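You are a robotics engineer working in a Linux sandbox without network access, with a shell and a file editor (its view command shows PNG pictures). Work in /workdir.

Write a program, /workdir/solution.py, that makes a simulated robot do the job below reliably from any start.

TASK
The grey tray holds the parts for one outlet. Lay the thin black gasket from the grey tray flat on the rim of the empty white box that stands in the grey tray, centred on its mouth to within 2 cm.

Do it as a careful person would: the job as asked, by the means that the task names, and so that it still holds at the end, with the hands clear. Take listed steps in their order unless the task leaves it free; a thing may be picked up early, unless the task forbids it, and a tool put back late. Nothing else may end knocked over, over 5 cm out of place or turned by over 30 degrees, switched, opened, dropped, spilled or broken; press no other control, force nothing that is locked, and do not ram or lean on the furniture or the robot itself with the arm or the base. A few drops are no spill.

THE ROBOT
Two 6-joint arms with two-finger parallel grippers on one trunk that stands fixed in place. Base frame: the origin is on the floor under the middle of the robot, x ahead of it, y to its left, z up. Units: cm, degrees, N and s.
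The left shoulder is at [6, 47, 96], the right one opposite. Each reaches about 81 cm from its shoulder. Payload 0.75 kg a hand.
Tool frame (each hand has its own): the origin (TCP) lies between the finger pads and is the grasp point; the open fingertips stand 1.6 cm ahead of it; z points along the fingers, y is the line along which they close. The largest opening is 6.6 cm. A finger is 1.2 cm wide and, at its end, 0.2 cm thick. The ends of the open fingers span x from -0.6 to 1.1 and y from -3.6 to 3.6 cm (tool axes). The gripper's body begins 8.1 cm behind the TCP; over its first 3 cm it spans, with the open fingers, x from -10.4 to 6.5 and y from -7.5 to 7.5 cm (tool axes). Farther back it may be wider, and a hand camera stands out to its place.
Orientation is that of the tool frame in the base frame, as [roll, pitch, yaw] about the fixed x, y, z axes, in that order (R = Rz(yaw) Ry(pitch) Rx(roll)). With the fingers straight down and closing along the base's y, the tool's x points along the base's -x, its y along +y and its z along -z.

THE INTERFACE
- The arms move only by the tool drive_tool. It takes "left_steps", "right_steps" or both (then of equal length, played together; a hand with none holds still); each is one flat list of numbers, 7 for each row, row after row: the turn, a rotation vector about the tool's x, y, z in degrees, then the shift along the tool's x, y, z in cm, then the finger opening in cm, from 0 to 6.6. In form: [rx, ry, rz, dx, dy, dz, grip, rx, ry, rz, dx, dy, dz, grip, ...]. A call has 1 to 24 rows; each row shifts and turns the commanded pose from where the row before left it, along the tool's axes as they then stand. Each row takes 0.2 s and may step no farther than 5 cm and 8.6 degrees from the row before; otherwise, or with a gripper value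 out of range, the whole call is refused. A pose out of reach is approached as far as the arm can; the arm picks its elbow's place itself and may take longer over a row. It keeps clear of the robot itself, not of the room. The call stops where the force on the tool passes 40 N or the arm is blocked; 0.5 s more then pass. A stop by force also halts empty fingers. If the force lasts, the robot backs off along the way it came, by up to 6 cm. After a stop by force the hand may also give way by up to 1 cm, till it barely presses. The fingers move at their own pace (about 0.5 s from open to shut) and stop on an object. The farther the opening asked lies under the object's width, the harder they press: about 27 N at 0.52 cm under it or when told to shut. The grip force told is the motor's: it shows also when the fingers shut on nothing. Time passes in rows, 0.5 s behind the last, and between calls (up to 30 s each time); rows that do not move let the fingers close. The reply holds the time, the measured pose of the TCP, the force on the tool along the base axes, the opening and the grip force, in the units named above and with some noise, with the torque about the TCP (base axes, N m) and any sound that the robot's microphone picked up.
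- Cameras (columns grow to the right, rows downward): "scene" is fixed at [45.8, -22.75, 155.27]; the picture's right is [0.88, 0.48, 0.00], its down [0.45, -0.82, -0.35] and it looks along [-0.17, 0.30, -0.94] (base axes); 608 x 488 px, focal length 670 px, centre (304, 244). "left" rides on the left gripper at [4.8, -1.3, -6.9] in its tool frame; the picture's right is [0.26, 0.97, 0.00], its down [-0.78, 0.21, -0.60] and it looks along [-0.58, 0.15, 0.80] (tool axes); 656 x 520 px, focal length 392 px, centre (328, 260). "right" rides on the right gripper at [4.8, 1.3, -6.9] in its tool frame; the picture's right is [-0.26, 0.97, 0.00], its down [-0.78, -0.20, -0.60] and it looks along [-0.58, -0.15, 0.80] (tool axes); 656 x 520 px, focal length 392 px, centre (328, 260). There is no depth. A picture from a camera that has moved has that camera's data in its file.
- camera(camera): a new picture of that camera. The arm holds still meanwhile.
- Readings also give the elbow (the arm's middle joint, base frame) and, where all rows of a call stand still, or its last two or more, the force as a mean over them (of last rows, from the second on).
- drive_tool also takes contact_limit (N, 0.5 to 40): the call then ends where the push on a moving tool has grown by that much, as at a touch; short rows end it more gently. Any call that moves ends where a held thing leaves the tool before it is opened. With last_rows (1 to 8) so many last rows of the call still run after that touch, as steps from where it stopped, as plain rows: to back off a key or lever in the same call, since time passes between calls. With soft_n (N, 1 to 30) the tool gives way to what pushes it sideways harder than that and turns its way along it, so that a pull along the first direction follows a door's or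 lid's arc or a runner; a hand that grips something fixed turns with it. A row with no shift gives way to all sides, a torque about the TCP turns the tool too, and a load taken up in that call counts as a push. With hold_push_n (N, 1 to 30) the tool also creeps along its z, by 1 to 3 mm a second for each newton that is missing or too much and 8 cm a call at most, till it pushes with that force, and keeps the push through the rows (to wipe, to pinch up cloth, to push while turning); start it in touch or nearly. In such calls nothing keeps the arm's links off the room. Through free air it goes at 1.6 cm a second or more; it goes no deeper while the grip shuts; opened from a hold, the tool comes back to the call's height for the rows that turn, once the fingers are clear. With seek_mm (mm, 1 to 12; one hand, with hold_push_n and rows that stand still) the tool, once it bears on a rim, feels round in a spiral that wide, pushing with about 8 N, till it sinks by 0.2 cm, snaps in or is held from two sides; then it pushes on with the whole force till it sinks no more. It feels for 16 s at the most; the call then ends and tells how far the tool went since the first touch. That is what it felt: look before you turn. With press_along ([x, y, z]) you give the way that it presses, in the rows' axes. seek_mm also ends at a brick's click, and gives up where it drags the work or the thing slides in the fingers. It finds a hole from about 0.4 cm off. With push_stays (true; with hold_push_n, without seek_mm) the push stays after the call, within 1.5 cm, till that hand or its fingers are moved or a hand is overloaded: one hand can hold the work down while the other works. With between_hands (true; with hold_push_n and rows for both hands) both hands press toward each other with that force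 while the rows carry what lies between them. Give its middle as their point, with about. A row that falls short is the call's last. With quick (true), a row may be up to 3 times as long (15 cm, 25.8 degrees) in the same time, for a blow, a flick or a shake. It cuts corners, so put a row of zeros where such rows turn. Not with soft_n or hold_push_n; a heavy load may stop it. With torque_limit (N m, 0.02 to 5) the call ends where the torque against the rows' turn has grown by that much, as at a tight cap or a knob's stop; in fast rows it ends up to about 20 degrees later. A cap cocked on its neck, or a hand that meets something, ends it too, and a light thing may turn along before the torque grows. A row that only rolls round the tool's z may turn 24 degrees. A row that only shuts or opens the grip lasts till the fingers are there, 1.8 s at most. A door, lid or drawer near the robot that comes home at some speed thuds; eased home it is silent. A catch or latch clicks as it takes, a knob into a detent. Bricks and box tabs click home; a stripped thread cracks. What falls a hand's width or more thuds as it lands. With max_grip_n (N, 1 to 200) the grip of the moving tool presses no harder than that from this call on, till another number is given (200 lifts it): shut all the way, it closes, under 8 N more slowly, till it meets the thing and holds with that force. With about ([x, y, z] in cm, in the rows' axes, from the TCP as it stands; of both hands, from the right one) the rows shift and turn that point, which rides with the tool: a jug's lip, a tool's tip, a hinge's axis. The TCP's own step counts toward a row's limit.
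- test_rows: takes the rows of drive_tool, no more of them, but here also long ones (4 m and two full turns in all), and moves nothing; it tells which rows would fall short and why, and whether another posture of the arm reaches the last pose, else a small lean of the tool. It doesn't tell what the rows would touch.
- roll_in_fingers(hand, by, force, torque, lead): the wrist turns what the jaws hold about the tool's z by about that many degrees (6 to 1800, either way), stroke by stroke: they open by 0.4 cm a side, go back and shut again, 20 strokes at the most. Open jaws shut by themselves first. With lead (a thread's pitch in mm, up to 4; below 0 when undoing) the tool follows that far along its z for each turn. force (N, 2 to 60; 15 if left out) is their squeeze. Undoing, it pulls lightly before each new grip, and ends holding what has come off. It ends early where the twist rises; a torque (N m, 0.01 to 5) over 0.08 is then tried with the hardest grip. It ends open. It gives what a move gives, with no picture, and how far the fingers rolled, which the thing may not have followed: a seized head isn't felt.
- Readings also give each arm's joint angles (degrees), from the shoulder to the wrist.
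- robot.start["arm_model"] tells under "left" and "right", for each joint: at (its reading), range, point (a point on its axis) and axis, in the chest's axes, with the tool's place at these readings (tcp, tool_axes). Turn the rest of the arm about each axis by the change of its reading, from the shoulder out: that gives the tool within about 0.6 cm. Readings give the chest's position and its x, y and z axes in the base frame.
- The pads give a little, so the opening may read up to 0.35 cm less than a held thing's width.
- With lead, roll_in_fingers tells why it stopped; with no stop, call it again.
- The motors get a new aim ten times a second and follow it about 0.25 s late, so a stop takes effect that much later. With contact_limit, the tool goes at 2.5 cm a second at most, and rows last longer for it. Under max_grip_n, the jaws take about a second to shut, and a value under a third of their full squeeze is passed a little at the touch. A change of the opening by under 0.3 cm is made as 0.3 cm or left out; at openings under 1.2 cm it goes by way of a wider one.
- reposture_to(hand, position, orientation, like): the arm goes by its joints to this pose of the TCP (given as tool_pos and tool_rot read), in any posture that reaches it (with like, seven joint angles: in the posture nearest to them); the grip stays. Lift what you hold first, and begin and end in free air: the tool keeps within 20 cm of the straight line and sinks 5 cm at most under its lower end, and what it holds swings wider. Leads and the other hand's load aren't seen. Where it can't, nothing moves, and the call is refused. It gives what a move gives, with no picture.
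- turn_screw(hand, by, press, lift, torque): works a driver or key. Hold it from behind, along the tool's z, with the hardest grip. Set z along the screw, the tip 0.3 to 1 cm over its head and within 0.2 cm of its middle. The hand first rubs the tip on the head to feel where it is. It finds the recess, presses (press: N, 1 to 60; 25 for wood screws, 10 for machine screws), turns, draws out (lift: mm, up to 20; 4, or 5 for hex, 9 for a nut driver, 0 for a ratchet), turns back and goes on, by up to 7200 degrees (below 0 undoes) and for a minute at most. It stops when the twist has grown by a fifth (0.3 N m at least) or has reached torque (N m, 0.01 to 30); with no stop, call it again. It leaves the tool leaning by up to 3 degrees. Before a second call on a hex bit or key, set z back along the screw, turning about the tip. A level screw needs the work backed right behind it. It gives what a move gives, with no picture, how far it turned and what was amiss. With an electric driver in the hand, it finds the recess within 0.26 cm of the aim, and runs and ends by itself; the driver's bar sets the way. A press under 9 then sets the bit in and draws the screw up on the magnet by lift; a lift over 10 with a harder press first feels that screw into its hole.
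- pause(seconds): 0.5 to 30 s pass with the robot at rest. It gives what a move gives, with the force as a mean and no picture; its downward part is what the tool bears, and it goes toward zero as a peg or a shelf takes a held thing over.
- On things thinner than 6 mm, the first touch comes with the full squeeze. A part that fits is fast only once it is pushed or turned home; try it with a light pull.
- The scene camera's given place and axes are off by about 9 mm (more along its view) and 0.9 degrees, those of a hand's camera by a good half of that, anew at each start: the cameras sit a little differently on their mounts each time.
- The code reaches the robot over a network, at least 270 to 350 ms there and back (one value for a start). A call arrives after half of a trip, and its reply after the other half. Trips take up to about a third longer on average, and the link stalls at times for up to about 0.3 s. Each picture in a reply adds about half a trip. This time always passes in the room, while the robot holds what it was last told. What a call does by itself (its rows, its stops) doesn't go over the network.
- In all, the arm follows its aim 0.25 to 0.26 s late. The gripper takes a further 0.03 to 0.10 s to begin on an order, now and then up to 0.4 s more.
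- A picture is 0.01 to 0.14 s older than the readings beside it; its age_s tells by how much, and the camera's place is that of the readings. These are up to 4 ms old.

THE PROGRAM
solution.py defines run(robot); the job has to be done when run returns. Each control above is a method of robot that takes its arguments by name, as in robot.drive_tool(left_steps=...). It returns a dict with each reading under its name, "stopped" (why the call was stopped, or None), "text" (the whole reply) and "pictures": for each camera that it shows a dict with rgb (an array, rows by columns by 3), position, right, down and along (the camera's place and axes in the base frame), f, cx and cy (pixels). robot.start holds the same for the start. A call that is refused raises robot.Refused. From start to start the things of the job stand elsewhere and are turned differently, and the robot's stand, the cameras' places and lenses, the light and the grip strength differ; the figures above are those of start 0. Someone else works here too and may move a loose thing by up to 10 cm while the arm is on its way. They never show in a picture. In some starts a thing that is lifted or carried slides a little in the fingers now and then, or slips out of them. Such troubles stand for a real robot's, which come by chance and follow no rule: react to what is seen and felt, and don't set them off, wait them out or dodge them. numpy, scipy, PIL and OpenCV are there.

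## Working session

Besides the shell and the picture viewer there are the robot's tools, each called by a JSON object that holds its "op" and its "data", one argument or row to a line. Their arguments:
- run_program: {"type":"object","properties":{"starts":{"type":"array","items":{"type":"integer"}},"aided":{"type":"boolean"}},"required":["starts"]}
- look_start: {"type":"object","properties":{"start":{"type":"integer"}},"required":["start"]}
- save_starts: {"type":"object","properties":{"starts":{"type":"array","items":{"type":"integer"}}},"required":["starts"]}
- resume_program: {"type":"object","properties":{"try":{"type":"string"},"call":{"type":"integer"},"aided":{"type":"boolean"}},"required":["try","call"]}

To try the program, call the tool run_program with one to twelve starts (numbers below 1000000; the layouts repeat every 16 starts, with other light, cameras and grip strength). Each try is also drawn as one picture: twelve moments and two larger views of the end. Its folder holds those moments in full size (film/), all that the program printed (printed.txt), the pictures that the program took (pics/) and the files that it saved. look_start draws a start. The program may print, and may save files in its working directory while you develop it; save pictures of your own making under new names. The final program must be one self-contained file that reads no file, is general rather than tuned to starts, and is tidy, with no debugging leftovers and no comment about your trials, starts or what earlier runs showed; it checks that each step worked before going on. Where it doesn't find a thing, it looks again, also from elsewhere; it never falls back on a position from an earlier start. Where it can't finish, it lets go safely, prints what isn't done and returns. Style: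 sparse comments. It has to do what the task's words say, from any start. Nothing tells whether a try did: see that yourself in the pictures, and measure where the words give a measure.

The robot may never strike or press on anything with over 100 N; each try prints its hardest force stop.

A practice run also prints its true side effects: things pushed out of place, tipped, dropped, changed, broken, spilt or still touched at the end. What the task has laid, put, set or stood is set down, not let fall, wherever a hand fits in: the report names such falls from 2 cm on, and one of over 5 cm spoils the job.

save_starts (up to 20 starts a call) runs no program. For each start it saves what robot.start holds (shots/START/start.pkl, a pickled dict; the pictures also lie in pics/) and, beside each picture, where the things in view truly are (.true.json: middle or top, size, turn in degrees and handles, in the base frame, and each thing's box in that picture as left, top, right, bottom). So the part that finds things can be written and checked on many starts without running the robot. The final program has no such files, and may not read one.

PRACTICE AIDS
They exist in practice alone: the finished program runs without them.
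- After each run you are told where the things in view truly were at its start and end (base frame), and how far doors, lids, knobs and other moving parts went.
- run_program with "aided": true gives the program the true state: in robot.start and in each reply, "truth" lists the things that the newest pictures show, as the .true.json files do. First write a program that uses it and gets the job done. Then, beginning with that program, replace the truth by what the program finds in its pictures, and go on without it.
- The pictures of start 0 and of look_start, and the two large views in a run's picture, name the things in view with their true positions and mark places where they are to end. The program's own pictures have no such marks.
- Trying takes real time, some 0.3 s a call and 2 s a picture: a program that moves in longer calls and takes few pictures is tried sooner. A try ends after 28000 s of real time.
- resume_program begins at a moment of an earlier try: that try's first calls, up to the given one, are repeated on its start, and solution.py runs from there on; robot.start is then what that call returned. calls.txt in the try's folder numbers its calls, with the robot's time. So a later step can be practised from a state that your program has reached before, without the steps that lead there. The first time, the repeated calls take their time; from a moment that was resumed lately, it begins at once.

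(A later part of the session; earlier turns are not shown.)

{"op": "run_program", "data": {
  "starts": [32,33,34,35,36,37,38,39]
}}

```text
start 32: the program ran to its end; ended at 92 s after 31 calls; force stops 0; side effects: none; picture: runs/026_start32/film.png
truly, at the start (base frame, cm): gasket middle [47.7, -5.6, 78.4], turned -96.0 degrees; socket box rim top [46.4, 1.4, 82.5], turned -49.0 degrees; cable gland middle [40.1, 2.2, 79.2], turned 125.0 degrees; socket lid middle [47.4, -12.8, 81.8], turned to -0.0 degrees (shut 0.0, open 115.0); socket box middle [46.4, 1.4, 80.4], turned -49.0 degrees; lidded socket middle [47.6, -12.8, 80.1], turned -90.0 degrees; screw middle [39.3, -9.9, 78.5], turned 88.0 degrees; screw middle [41.5, -6.6, 78.5], turned -2.0 degrees; screw middle [39.5, -5.5, 78.5], turned -87.0 degrees; screw middle [40.5, -4.3, 78.5], turned 158.0 degrees; grey parts tray middle [44.0, -5.6, 78.7], turned -90.0 degrees; cross-head screwdriver middle [62.0, 18.4, 79.2], turned -96.0 degrees; screw middle [63.1, 32.1, 82.4], turned 91.0 degrees; socket lid middle [65.1, 31.2, 80.5], turned to -0.0 degrees (shut 0.0, open 115.0); gasket middle [65.0, 32.4, 80.5], turned -99.0 degrees; lidded socket middle [64.9, 32.9, 80.5], turned -105.0 degrees
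truly, at the end (base frame, cm): gasket middle [46.8, 1.4, 82.6], turned -138.0 degrees; socket box rim top [46.8, 1.5, 82.5], turned -49.0 degrees; socket box middle [46.8, 1.5, 80.4], turned -49.0 degrees; cable gland middle [40.5, 2.3, 79.2], turned 125.0 degrees; screw middle [40.7, -4.3, 78.5], turned 13.0 degrees; grey parts tray middle [44.5, -5.6, 78.7], turned -90.0 degrees; socket lid middle [47.8, -12.7, 81.8], turned to -0.0 degrees (shut 0.0, open 115.0); screw middle [41.8, -6.6, 78.5], turned 7.0 degrees; screw middle [39.8, -5.4, 78.5], turned -78.0 degrees; lidded socket middle [48.0, -12.7, 80.1], turned -90.0 degrees; screw middle [39.6, -9.8, 78.5], turned 25.0 degrees; cross-head screwdriver middle [62.0, 18.4, 79.2], turned -96.0 degrees; screw middle [63.1, 32.1, 82.4], turned 91.0 degrees; gasket carton front flap middle [72.8, 12.3, 85.8], turned to 8.0 degrees (shut -90.0, open 8.0); socket with one screw standing middle [65.0, 34.5, 80.5], turned -100.0 degrees; lidded socket middle [64.9, 32.9, 80.5], turned -105.0 degrees
truly, parts that move: socket lid turns from 0 (shut) to 115 (open) degrees: -0 at the start, -0 to -0 on the way, -0 at the end; socket lid turns from 0 (shut) to 115 (open) degrees: -0 at the start, -0 to -0 on the way, -0 at the end; socket lid turns from 0 (shut) to 115 (open) degrees: -0 at the start, -0 to -0 on the way, -0 at the end; gasket carton front flap turns from -90 (shut) to 8 (open) degrees: 8 at the start, 8 to 8 on the way, 8 at the end; gasket carton right flap turns from -90 (shut) to 0 (open) degrees: 0 at the start, 0 to 0 on the way, 0 at the end; socket lid turns from 0 (shut) to 115 (open) degrees: -0 at the start, -0 to -0 on the way, -0 at the end
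Done: the gasket lies flat on the rim of the box.

start 33: the program ran to its end; ended at 72 s after 27 calls; force stops 0; side effects: none; picture: runs/026_start33/film.png
truly, at the start (base frame, cm): gasket middle [42.7, -10.6, 78.4], turned -96.0 degrees; socket box rim top [41.5, -3.0, 82.5], turned -159.0 degrees; socket lid middle [42.4, -17.8, 81.8], turned to -0.0 degrees (shut 0.0, open 115.0); lidded socket middle [42.6, -17.8, 80.1], turned -90.0 degrees; screw middle [34.3, -14.9, 78.5], turned 88.0 degrees; screw middle [36.5, -11.6, 78.5], turned -2.0 degrees; screw middle [34.5, -10.5, 78.5], turned -87.0 degrees; grey parts tray middle [39.0, -10.6, 78.7], turned -90.0 degrees; cable gland middle [35.1, -2.8, 79.2], turned 125.0 degrees; screw middle [35.5, -9.3, 78.5], turned 158.0 degrees; socket box middle [41.5, -3.0, 80.4], turned -159.0 degrees; cross-head screwdriver middle [57.0, 13.4, 79.2], turned -96.0 degrees; gasket carton front flap middle [67.8, 7.3, 85.8], turned to 8.0 degrees (shut -90.0, open 8.0); socket lid middle [76.4, -24.0, 83.5], turned to -0.0 degrees (shut 0.0, open 115.0); gasket carton right flap middle [71.5, 0.1, 85.5], turned to 0.0 degrees (shut -90.0, open 0.0); socket lid middle [60.1, 26.2, 80.5], turned to -0.0 degrees (shut 0.0, open 115.0)
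truly, at the end (base frame, cm): gasket middle [41.9, -2.9, 82.6], turned -70.0 degrees; socket box rim top [42.0, -2.9, 82.5], turned -160.0 degrees; socket box middle [42.0, -2.9, 80.4], turned -160.0 degrees; cable gland middle [35.5, -2.8, 79.2], turned 125.0 degrees; grey parts tray middle [39.4, -10.6, 78.7], turned -90.0 degrees; screw middle [35.6, -9.3, 78.5], turned 10.0 degrees; socket lid middle [42.7, -17.8, 81.8], turned to -0.0 degrees (shut 0.0, open 115.0); screw middle [35.2, -10.3, 78.5], turned -77.0 degrees; screw middle [36.7, -11.6, 78.5], turned 10.0 degrees; lidded socket middle [42.9, -17.8, 80.1], turned -90.0 degrees; screw middle [34.9, -14.8, 78.5], turned 11.0 degrees; cross-head screwdriver middle [57.0, 13.4, 79.2], turned -96.0 degrees; gasket carton front flap middle [67.8, 7.3, 85.8], turned to 8.0 degrees (shut -90.0, open 8.0); socket with one screw standing middle [60.0, 29.5, 80.5], turned -100.0 degrees; lidded socket middle [59.9, 27.9, 80.5], turned -105.0 degrees; gasket middle [60.0, 27.4, 80.5], turned -99.0 degrees
truly, parts that move: socket lid turns from 0 (shut) to 115 (open) degrees: -0 at the start, -0 to -0 on the way, -0 at the end; gasket carton front flap turns from -90 (shut) to 8 (open) degrees: 8 at the start, 8 to 8 on the way, 8 at the end; socket lid turns from 0 (shut) to 115 (open) degrees: -0 at the start, -0 to -0 on the way, -0 at the end; gasket carton right flap turns from -90 (shut) to 0 (open) degrees: 0 at the start, 0 to 0 on the way, 0 at the end; socket lid turns from 0 (shut) to 115 (open) degrees: -0 at the start, -0 to -0 on the way, -0 at the end; screw carton front flap turns from -90 (shut) to 5 (open) degrees: 5 at the start, 5 to 5 on the way, 5 at the end; socket lid turns from 0 (shut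) to 115 (open) degrees: -0 at the start, -0 to -0 on the way, -0 at the end; socket lid turns from 0 (shut) to 115 (open) degrees: -0 at the start, -0 to -0 on the way, -0 at the end
Done: the gasket lies flat on the rim of the box.

start 34: the program ran to its end; ended at 68 s after 26 calls; force stops 0; side effects: none; picture: runs/026_start34/film.png
truly, at the start (base frame, cm): gasket middle [42.7, -5.6, 78.4], turned -96.0 degrees; socket box rim top [43.7, 0.8, 82.5], turned 166.0 degrees; cable gland middle [35.1, 2.2, 79.2], turned 125.0 degrees; socket lid middle [42.4, -12.8, 81.8], turned to -0.0 degrees (shut 0.0, open 115.0); socket box middle [43.7, 0.8, 80.4], turned 166.0 degrees; lidded socket middle [42.6, -12.8, 80.1], turned -90.0 degrees; screw middle [35.5, -4.3, 78.5], turned 158.0 degrees; screw middle [34.5, -5.5, 78.5], turned -87.0 degrees; grey parts tray middle [39.0, -5.6, 78.7], turned -90.0 degrees; screw middle [36.5, -6.6, 78.5], turned -2.0 degrees; screw middle [34.3, -9.9, 78.5], turned 88.0 degrees; cross-head screwdriver middle [57.0, 18.4, 79.2], turned -96.0 degrees; gasket carton front flap middle [67.8, 12.3, 85.8], turned to 8.0 degrees (shut -90.0, open 8.0); socket lid middle [60.1, 31.2, 80.5], turned to -0.0 degrees (shut 0.0, open 115.0); lidded socket middle [59.9, 32.9, 80.5], turned -105.0 degrees; gasket carton right flap middle [71.5, 5.1, 85.5], turned to 0.0 degrees (shut -90.0, open 0.0)
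truly, at the end (base frame, cm): gasket middle [44.2, 1.1, 82.6], turned -104.0 degrees; socket box rim top [44.0, 0.9, 82.5], turned 167.0 degrees; socket box middle [44.0, 0.9, 80.4], turned 167.0 degrees; socket lid middle [42.9, -12.8, 81.8], turned to -0.0 degrees (shut 0.0, open 115.0); cable gland middle [35.6, 2.3, 79.2], turned 124.0 degrees; grey parts tray middle [39.6, -5.5, 78.7], turned -90.0 degrees; screw middle [35.7, -4.3, 78.5], turned 14.0 degrees; lidded socket middle [43.1, -12.8, 80.1], turned -90.0 degrees; screw middle [36.8, -6.6, 78.5], turned 7.0 degrees; screw middle [35.0, -5.3, 78.5], turned -76.0 degrees; screw middle [34.7, -9.8, 78.5], turned 7.0 degrees; cross-head screwdriver middle [57.0, 18.4, 79.2], turned -96.0 degrees; gasket carton front flap middle [67.8, 12.3, 85.8], turned to 8.0 degrees (shut -90.0, open 8.0); socket with one screw standing middle [60.0, 34.5, 80.5], turned -100.0 degrees; lidded socket middle [59.9, 32.9, 80.5], turned -105.0 degrees; gasket carton right flap middle [71.5, 5.1, 85.5], turned to 0.0 degrees (shut -90.0, open 0.0)
truly, parts that move: socket lid turns from 0 (shut) to 115 (open) degrees: -0 at the start, -0 to -0 on the way, -0 at the end; gasket carton front flap turns from -90 (shut) to 8 (open) degrees: 8 at the start, 8 to 8 on the way, 8 at the end; socket lid turns from 0 (shut) to 115 (open) degrees: -0 at the start, -0 to -0 on the way, -0 at the end; gasket carton right flap turns from -90 (shut) to 0 (open) degrees: 0 at the start, 0 to 0 on the way, 0 at the end; gland carton front flap turns from -90 (shut) to 11 (open) degrees: 11 at the start, 11 to 11 on the way, 11 at the end; screw carton right flap turns from -90 (shut) to 13 (open) degrees: 13 at the start, 13 to 13 on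 the way, 13 at the end; socket lid turns from 0 (shut) to 115 (open) degrees: -0 at the start, -0 to -0 on the way, -0 at the end; socket lid turns from 0 (shut) to 115 (open) degrees: -0 at the start, -0 to -0 on the way, -0 at the end
Done: the gasket lies flat on the rim of the box.

start 35: the program ran to its end; ended at 74 s after 28 calls; force stops 0; side effects: none; picture: runs/026_start35/film.png
truly, at the start (base frame, cm): gasket middle [47.7, -5.6, 78.4], turned -96.0 degrees; socket box rim top [46.0, 0.7, 82.5], turned -102.0 degrees; socket lid middle [47.4, -12.8, 81.8], turned to -0.0 degrees (shut 0.0, open 115.0); lidded socket middle [47.6, -12.8, 80.1], turned -90.0 degrees; screw middle [39.3, -9.9, 78.5], turned 88.0 degrees; screw middle [41.5, -6.6, 78.5], turned -2.0 degrees; screw middle [39.5, -5.5, 78.5], turned -87.0 degrees; screw middle [40.5, -4.3, 78.5], turned 158.0 degrees; grey parts tray middle [44.0, -5.6, 78.7], turned -90.0 degrees; cable gland middle [40.1, 2.2, 79.2], turned 125.0 degrees; socket box middle [46.0, 0.7, 80.4], turned -102.0 degrees; cross-head screwdriver middle [62.0, 18.4, 79.2], turned -96.0 degrees
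truly, at the end (base frame, cm): gasket middle [46.3, 1.0, 82.6], turned -102.0 degrees; socket box rim top [46.1, 0.8, 82.5], turned -102.0 degrees; socket box middle [46.1, 0.8, 80.4], turned -102.0 degrees; socket lid middle [47.5, -12.7, 81.8], turned to -0.0 degrees (shut 0.0, open 115.0); cable gland middle [40.2, 2.4, 79.2], turned 125.0 degrees; screw middle [40.6, -4.2, 78.5], turned 126.0 degrees; grey parts tray middle [44.2, -5.5, 78.7], turned -90.0 degrees; screw middle [41.6, -6.4, 78.5], turned 5.0 degrees; screw middle [39.6, -5.4, 78.5], turned -85.0 degrees; lidded socket middle [47.7, -12.7, 80.1], turned -90.0 degrees; screw middle [39.4, -9.8, 78.5], turned 86.0 degrees; cross-head screwdriver middle [62.0, 18.4, 79.2], turned -96.0 degrees; socket with one screw standing middle [65.0, 34.5, 80.5], turned -100.0 degrees; lidded socket middle [64.9, 32.9, 80.5], turned -105.0 degrees; gasket middle [65.0, 32.4, 80.5], turned -99.0 degrees; socket lid middle [65.1, 31.2, 80.5], turned to -0.0 degrees (shut 0.0, open 115.0)
truly, parts that move: socket lid turns from 0 (shut) to 115 (open) degrees: -0 at the start, -0 to -0 on the way, -0 at the end; socket lid turns from 0 (shut) to 115 (open) degrees: -0 at the start, -0 to -0 on the way, -0 at the end; socket lid turns from 0 (shut) to 115 (open) degrees: -0 at the start, -0 to -0 on the way, -0 at the end; screw carton front flap turns from -90 (shut) to 5 (open) degrees: 5 at the start, 5 to 5 on the way, 5 at the end; gasket carton front flap turns from -90 (shut) to 8 (open) degrees: 8 at the start, 8 to 8 on the way, 8 at the end; gasket carton right flap turns from -90 (shut) to 0 (open) degrees: 0 at the start, 0 to 0 on the way, 0 at the end; socket lid turns from 0 (shut) to 115 (open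) degrees: -0 at the start, -0 to -0 on the way, -0 at the end
Done: the gasket lies flat on the rim of the box.

start 36: the program ran to its end; ended at 72 s after 28 calls; force stops 0; side effects: none; picture: runs/026_start36/film.png
truly, at the start (base frame, cm): gasket middle [47.7, -10.6, 78.4], turned -96.0 degrees; socket box rim top [46.2, -3.4, 82.5], turned 22.0 degrees; socket lid middle [47.4, -17.8, 81.8], turned to -0.0 degrees (shut 0.0, open 115.0); screw middle [39.3, -14.9, 78.5], turned 88.0 degrees; lidded socket middle [47.6, -17.8, 80.1], turned -90.0 degrees; screw middle [41.5, -11.6, 78.5], turned -2.0 degrees; screw middle [39.5, -10.5, 78.5], turned -87.0 degrees; screw middle [40.5, -9.3, 78.5], turned 158.0 degrees; grey parts tray middle [44.0, -10.6, 78.7], turned -90.0 degrees; cable gland middle [40.1, -2.8, 79.2], turned 125.0 degrees; socket box middle [46.2, -3.4, 80.4], turned 22.0 degrees; cross-head screwdriver middle [62.0, 13.4, 79.2], turned -96.0 degrees
truly, at the end (base frame, cm): gasket middle [46.4, -3.4, 82.6], turned -68.0 degrees; socket box rim top [46.3, -3.4, 82.5], turned 22.0 degrees; socket box middle [46.3, -3.4, 80.4], turned 22.0 degrees; cable gland middle [40.2, -2.8, 79.2], turned 125.0 degrees; screw middle [40.5, -9.3, 78.5], turned 117.0 degrees; grey parts tray middle [44.2, -10.6, 78.7], turned -90.0 degrees; socket lid middle [47.5, -17.8, 81.8], turned to -0.0 degrees (shut 0.0, open 115.0); screw middle [41.6, -11.6, 78.5], turned 5.0 degrees; screw middle [39.6, -10.5, 78.5], turned -84.0 degrees; lidded socket middle [47.7, -17.8, 80.1], turned -90.0 degrees; screw middle [39.4, -14.9, 78.5], turned 85.0 degrees; cross-head screwdriver middle [62.0, 13.4, 79.2], turned -96.0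 degrees; gasket carton front flap middle [72.8, 7.3, 85.8], turned to 8.0 degrees (shut -90.0, open 8.0); gasket carton right flap middle [76.5, 0.1, 85.5], turned to 0.0 degrees (shut -90.0, open 0.0); socket with one screw standing middle [65.0, 29.5, 80.5], turned -100.0 degrees; lidded socket middle [64.9, 27.9, 80.5], turned -105.0 degrees
truly, parts that move: socket lid turns from 0 (shut) to 115 (open) degrees: -0 at the start, -0 to -0 on the way, -0 at the end; socket lid turns from 0 (shut) to 115 (open) degrees: -0 at the start, -0 to -0 on the way, -0 at the end; socket lid turns from 0 (shut) to 115 (open) degrees: -0 at the start, -0 to -0 on the way, -0 at the end; screw carton front flap turns from -90 (shut) to 5 (open) degrees: 5 at the start, 5 to 5 on the way, 5 at the end; gasket carton front flap turns from -90 (shut) to 8 (open) degrees: 8 at the start, 8 to 8 on the way, 8 at the end; gasket carton right flap turns from -90 (shut) to 0 (open) degrees: 0 at the start, 0 to 0 on the way, 0 at the end; socket lid turns from 0 (shut) to 115 (open) degrees: -0 at the start, -0 to -0 on the way, -0 at the end; socket lid turns from 0 (shut) to 115 (open) degrees: -0 at the start, -0 to -0 on the way, -0 at the end
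Done: the gasket lies flat on the rim of the box.

start 37: the program ran to its end; ended at 83 s after 28 calls; force stops 0; side effects: none; picture: runs/026_start37/film.png
truly, at the start (base frame, cm): gasket middle [42.7, -10.6, 78.4], turned -96.0 degrees; socket box rim top [43.6, -4.4, 82.5], turned 159.0 degrees; socket lid middle [42.4, -17.8, 81.8], turned to -0.0 degrees (shut 0.0, open 115.0); lidded socket middle [42.6, -17.8, 80.1], turned -90.0 degrees; screw middle [34.3, -14.9, 78.5], turned 88.0 degrees; cable gland middle [35.1, -2.8, 79.2], turned 125.0 degrees; screw middle [36.5, -11.6, 78.5], turned -2.0 degrees; socket box middle [43.6, -4.4, 80.4], turned 159.0 degrees; grey parts tray middle [39.0, -10.6, 78.7], turned -90.0 degrees; screw middle [35.5, -9.3, 78.5], turned 158.0 degrees; cross-head screwdriver middle [57.0, 13.4, 79.2], turned -96.0 degrees; gasket carton front flap middle [67.8, 7.3, 85.8], turned to 8.0 degrees (shut -90.0, open 8.0); socket lid middle [60.1, 26.2, 80.5], turned to -0.0 degrees (shut 0.0, open 115.0); lidded socket middle [59.9, 27.9, 80.5], turned -105.0 degrees; socket with one screw standing middle [60.0, 29.5, 80.5], turned -100.0 degrees; gland carton front flap middle [68.2, 22.6, 85.7], turned to 11.0 degrees (shut -90.0, open 11.0)
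truly, at the end (base frame, cm): gasket middle [43.9, -4.1, 82.6], turned -112.0 degrees; socket box rim top [43.9, -4.3, 82.5], turned 159.0 degrees; socket box middle [43.9, -4.3, 80.4], turned 159.0 degrees; cable gland middle [35.5, -2.8, 79.2], turned 125.0 degrees; socket lid middle [42.7, -17.8, 81.8], turned to -0.0 degrees (shut 0.0, open 115.0); grey parts tray middle [39.5, -10.6, 78.7], turned -90.0 degrees; screw middle [35.7, -9.3, 78.5], turned 13.0 degrees; screw middle [36.7, -11.6, 78.5], turned 8.0 degrees; lidded socket middle [42.9, -17.8, 80.1], turned -90.0 degrees; screw middle [34.7, -10.5, 78.5], turned -79.0 degrees; screw middle [34.5, -14.9, 78.5], turned 64.0 degrees; cross-head screwdriver middle [57.0, 13.4, 79.2], turned -96.0 degrees; gasket carton front flap middle [67.8, 7.3, 85.8], turned to 8.0 degrees (shut -90.0, open 8.0); gasket carton right flap middle [71.5, 0.1, 85.5], turned to 0.0 degrees (shut -90.0, open 0.0); socket with one screw standing middle [60.0, 29.5, 80.5], turned -100.0 degrees; lidded socket middle [59.9, 27.9, 80.5], turned -105.0 degrees
truly, parts that move: socket lid turns from 0 (shut) to 115 (open) degrees: -0 at the start, -0 to -0 on the way, -0 at the end; gasket carton front flap turns from -90 (shut) to 8 (open) degrees: 8 at the start, 8 to 8 on the way, 8 at the end; socket lid turns from 0 (shut) to 115 (open) degrees: -0 at the start, -0 to -0 on the way, -0 at the end; gland carton front flap turns from -90 (shut) to 11 (open) degrees: 11 at the start, 11 to 11 on the way, 11 at the end; screw carton front flap turns from -90 (shut) to 5 (open) degrees: 5 at the start, 5 to 5 on the way, 5 at the end; socket carton front flap turns from -90 (shut) to 54 (open) degrees: 54 at the start, 54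 to 54 on the way, 54 at the end; gasket carton right flap turns from -90 (shut) to 0 (open) degrees: 0 at the start, 0 to 0 on the way, 0 at the end; socket lid turns from 0 (shut) to 115 (open) degrees: -0 at the start, -0 to -0 on the way, -0 at the end
Done: the gasket lies flat on the rim of the box.

start 38: the program ran to its end; ended at 72 s after 27 calls; force stops 0; side effects: none; picture: runs/026_start38/film.png
truly, at the start (base frame, cm): gasket middle [42.7, -10.6, 78.4], turned -96.0 degrees; socket box rim top [40.5, -3.5, 82.5], turned -180.0 degrees; socket lid middle [42.4, -17.8, 81.8], turned to -0.0 degrees (shut 0.0, open 115.0); cable gland middle [35.1, -2.8, 79.2], turned 125.0 degrees; socket box middle [40.5, -3.5, 80.4], turned -180.0 degrees; lidded socket middle [42.6, -17.8, 80.1], turned -90.0 degrees; grey parts tray middle [39.0, -10.6, 78.7], turned -90.0 degrees; cross-head screwdriver middle [57.0, 13.4, 79.2], turned -96.0 degrees; gasket carton front flap middle [67.8, 7.3, 85.8], turned to 8.0 degrees (shut -90.0, open 8.0); socket lid middle [60.1, 26.2, 80.5], turned to -0.0 degrees (shut 0.0, open 115.0); gasket middle [59.9, 27.4, 80.5], turned -99.0 degrees; lidded socket middle [59.9, 27.9, 80.5], turned -105.0 degrees; socket with one screw standing middle [60.0, 29.5, 80.5], turned -100.0 degrees; socket lid middle [76.4, -24.0, 83.5], turned to -0.0 degrees (shut 0.0, open 115.0); gland carton front flap middle [68.2, 22.6, 85.7], turned to 11.0 degrees (shut -90.0, open 11.0); gasket middle [76.5, -24.0, 82.3], turned -90.0 degrees
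truly, at the end (base frame, cm): gasket middle [40.8, -3.1, 82.6], turned -90.0 degrees; socket box rim top [40.6, -3.2, 82.5], turned -179.0 degrees; socket box middle [40.6, -3.2, 80.4], turned -179.0 degrees; cable gland middle [35.5, -2.7, 79.2], turned 125.0 degrees; screw middle [35.7, -9.3, 78.5], turned 11.0 degrees; grey parts tray middle [39.5, -10.5, 78.7], turned -90.0 degrees; socket lid middle [42.8, -17.7, 81.8], turned to -0.0 degrees (shut 0.0, open 115.0); screw middle [36.7, -11.5, 78.5], turned 8.0 degrees; screw middle [34.8, -10.4, 78.5], turned -78.0 degrees; lidded socket middle [43.0, -17.7, 80.1], turned -90.0 degrees; screw middle [34.6, -14.8, 78.5], turned 36.0 degrees; cross-head screwdriver middle [57.0, 13.4, 79.2], turned -96.0 degrees; socket with one screw standing middle [60.0, 29.5, 80.5], turned -100.0 degrees; lidded socket middle [59.9, 27.9, 80.5], turned -105.0 degrees; gasket middle [59.9, 27.4, 80.5], turned -99.0 degrees; screw carton front flap middle [68.5, 40.3, 85.8], turned to 5.0 degrees (shut -90.0, open 5.0)
truly, parts that move: socket lid turns from 0 (shut) to 115 (open) degrees: -0 at the start, -0 to -0 on the way, -0 at the end; gasket carton front flap turns from -90 (shut) to 8 (open) degrees: 8 at the start, 8 to 8 on the way, 8 at the end; socket lid turns from 0 (shut) to 115 (open) degrees: -0 at the start, -0 to -0 on the way, -0 at the end; socket lid turns from 0 (shut) to 115 (open) degrees: -0 at the start, -0 to -0 on the way, -0 at the end; gland carton front flap turns from -90 (shut) to 11 (open) degrees: 11 at the start, 11 to 11 on the way, 11 at the end; screw carton front flap turns from -90 (shut) to 5 (open) degrees: 5 at the start, 5 to 5 on the way, 5 at the end; screw carton right flap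 turns from -90 (shut) to 13 (open) degrees: 13 at the start, 13 to 13 on the way, 13 at the end; gland carton left flap turns from -90 (shut) to 0 (open) degrees: -1 at the start, -1 to -1 on the way, -1 at the end
Done: the gasket lies flat on the rim of the box.

start 39: the program ran to its end; ended at 69 s after 27 calls; force stops 0; side effects: none; picture: runs/026_start39/film.png
truly, at the start (base frame, cm): gasket middle [42.7, -0.6, 78.4], turned -96.0 degrees; socket box rim top [43.1, 6.9, 82.5], turned -151.0 degrees; socket lid middle [42.4, -7.8, 81.8], turned to -0.0 degrees (shut 0.0, open 115.0); lidded socket middle [42.6, -7.8, 80.1], turned -90.0 degrees; screw middle [34.3, -4.9, 78.5], turned 88.0 degrees; screw middle [36.5, -1.6, 78.5], turned -2.0 degrees; screw middle [34.5, -0.5, 78.5], turned -87.0 degrees; cable gland middle [35.1, 7.2, 79.2], turned 125.0 degrees; screw middle [35.5, 0.7, 78.5], turned 158.0 degrees; grey parts tray middle [39.0, -0.6, 78.7], turned -90.0 degrees; socket box middle [43.1, 6.9, 80.4], turned -151.0 degrees; cross-head screwdriver middle [57.0, 23.4, 79.2], turned -96.0 degrees; socket lid middle [60.1, 36.2, 80.5], turned to -0.0 degrees (shut 0.0, open 115.0); gasket middle [60.0, 37.4, 80.5], turned -99.0 degrees; lidded socket middle [59.9, 37.9, 80.5], turned -105.0 degrees; gasket carton front flap middle [67.8, 17.3, 85.8], turned to 8.0 degrees (shut -90.0, open 8.0)
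truly, at the end (base frame, cm): gasket middle [43.4, 6.8, 82.6], turned -60.0 degrees; socket box rim top [43.4, 6.8, 82.5], turned -150.0 degrees; socket box middle [43.4, 6.8, 80.4], turned -150.0 degrees; cable gland middle [35.5, 7.1, 79.2], turned 125.0 degrees; grey parts tray middle [39.4, -0.7, 78.7], turned -90.0 degrees; screw middle [35.6, 0.6, 78.5], turned 15.0 degrees; socket lid middle [42.6, -7.9, 81.8], turned to -0.0 degrees (shut 0.0, open 115.0); screw middle [36.6, -1.7, 78.5], turned 9.0 degrees; screw middle [34.8, -0.5, 78.5], turned -77.0 degrees; lidded socket middle [42.8, -7.9, 80.1], turned -90.0 degrees; screw middle [34.5, -5.0, 78.5], turned -14.0 degrees; cross-head screwdriver middle [57.0, 23.4, 79.2], turned -96.0 degrees; gasket carton front flap middle [67.8, 17.3, 85.8], turned to 8.0 degrees (shut -90.0, open 8.0); parts scale tare button middle [53.9, -52.0, 79.9], slid to -0.0 (shut 0.0, open 0.2); gasket carton right flap middle [71.5, 10.1, 85.5], turned to 0.0 degrees (shut -90.0, open 0.0); parts scale middle [62.5, -46.5, 78.9], turned -90.0 degrees
truly, parts that move: socket lid turns from 0 (shut) to 115 (open) degrees: -0 at the start, -0 to -0 on the way, -0 at the end; socket lid turns from 0 (shut) to 115 (open) degrees: -0 at the start, -0 to -0 on the way, -0 at the end; gasket carton front flap turns from -90 (shut) to 8 (open) degrees: 8 at the start, 8 to 8 on the way, 8 at the end; parts scale tare button slides from 0 (shut) to 2 (open) mm: -0 at the start, -0 to -0 on the way, -0 at the end; socket lid turns from 0 (shut) to 115 (open) degrees: -0 at the start, -0 to -0 on the way, -0 at the end; gasket carton right flap turns from -90 (shut) to 0 (open) degrees: 0 at the start, 0 to 0 on the way, 0 at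 the end; socket box carton front flap turns from -90 (shut) to 58 (open) degrees: 58.5 at the start, 58.5 to 58.5 on the way, 58.5 at the end
Done: the gasket lies flat on the rim of the box.
```

```bash
cd /workdir && ls runs/026_start34/pics/*.png | xargs -n1 basename | tr '\n' ' '; python - <<'EOF'
import glob,cv2,numpy as np
rows=[]
for r in ('026_start34','026_start39'):
    F=[f for f in sorted(glob.glob(f'runs/{r}/pics/*.png')) if '/000_' not in f]
    rows.append(np.hstack([cv2.imread(F[0])[:380],cv2.imread(F[-1])[:380]]))
cv2.imwrite('pics/screws.png',np.vstack(rows))
EOF
```

```text
000_left.png 000_right.png 000_scene.png 005_right.png 008_right.png 012_right.png 016_right.png 021_right.png 025_right.png 028_right.png 036_right.png 
```

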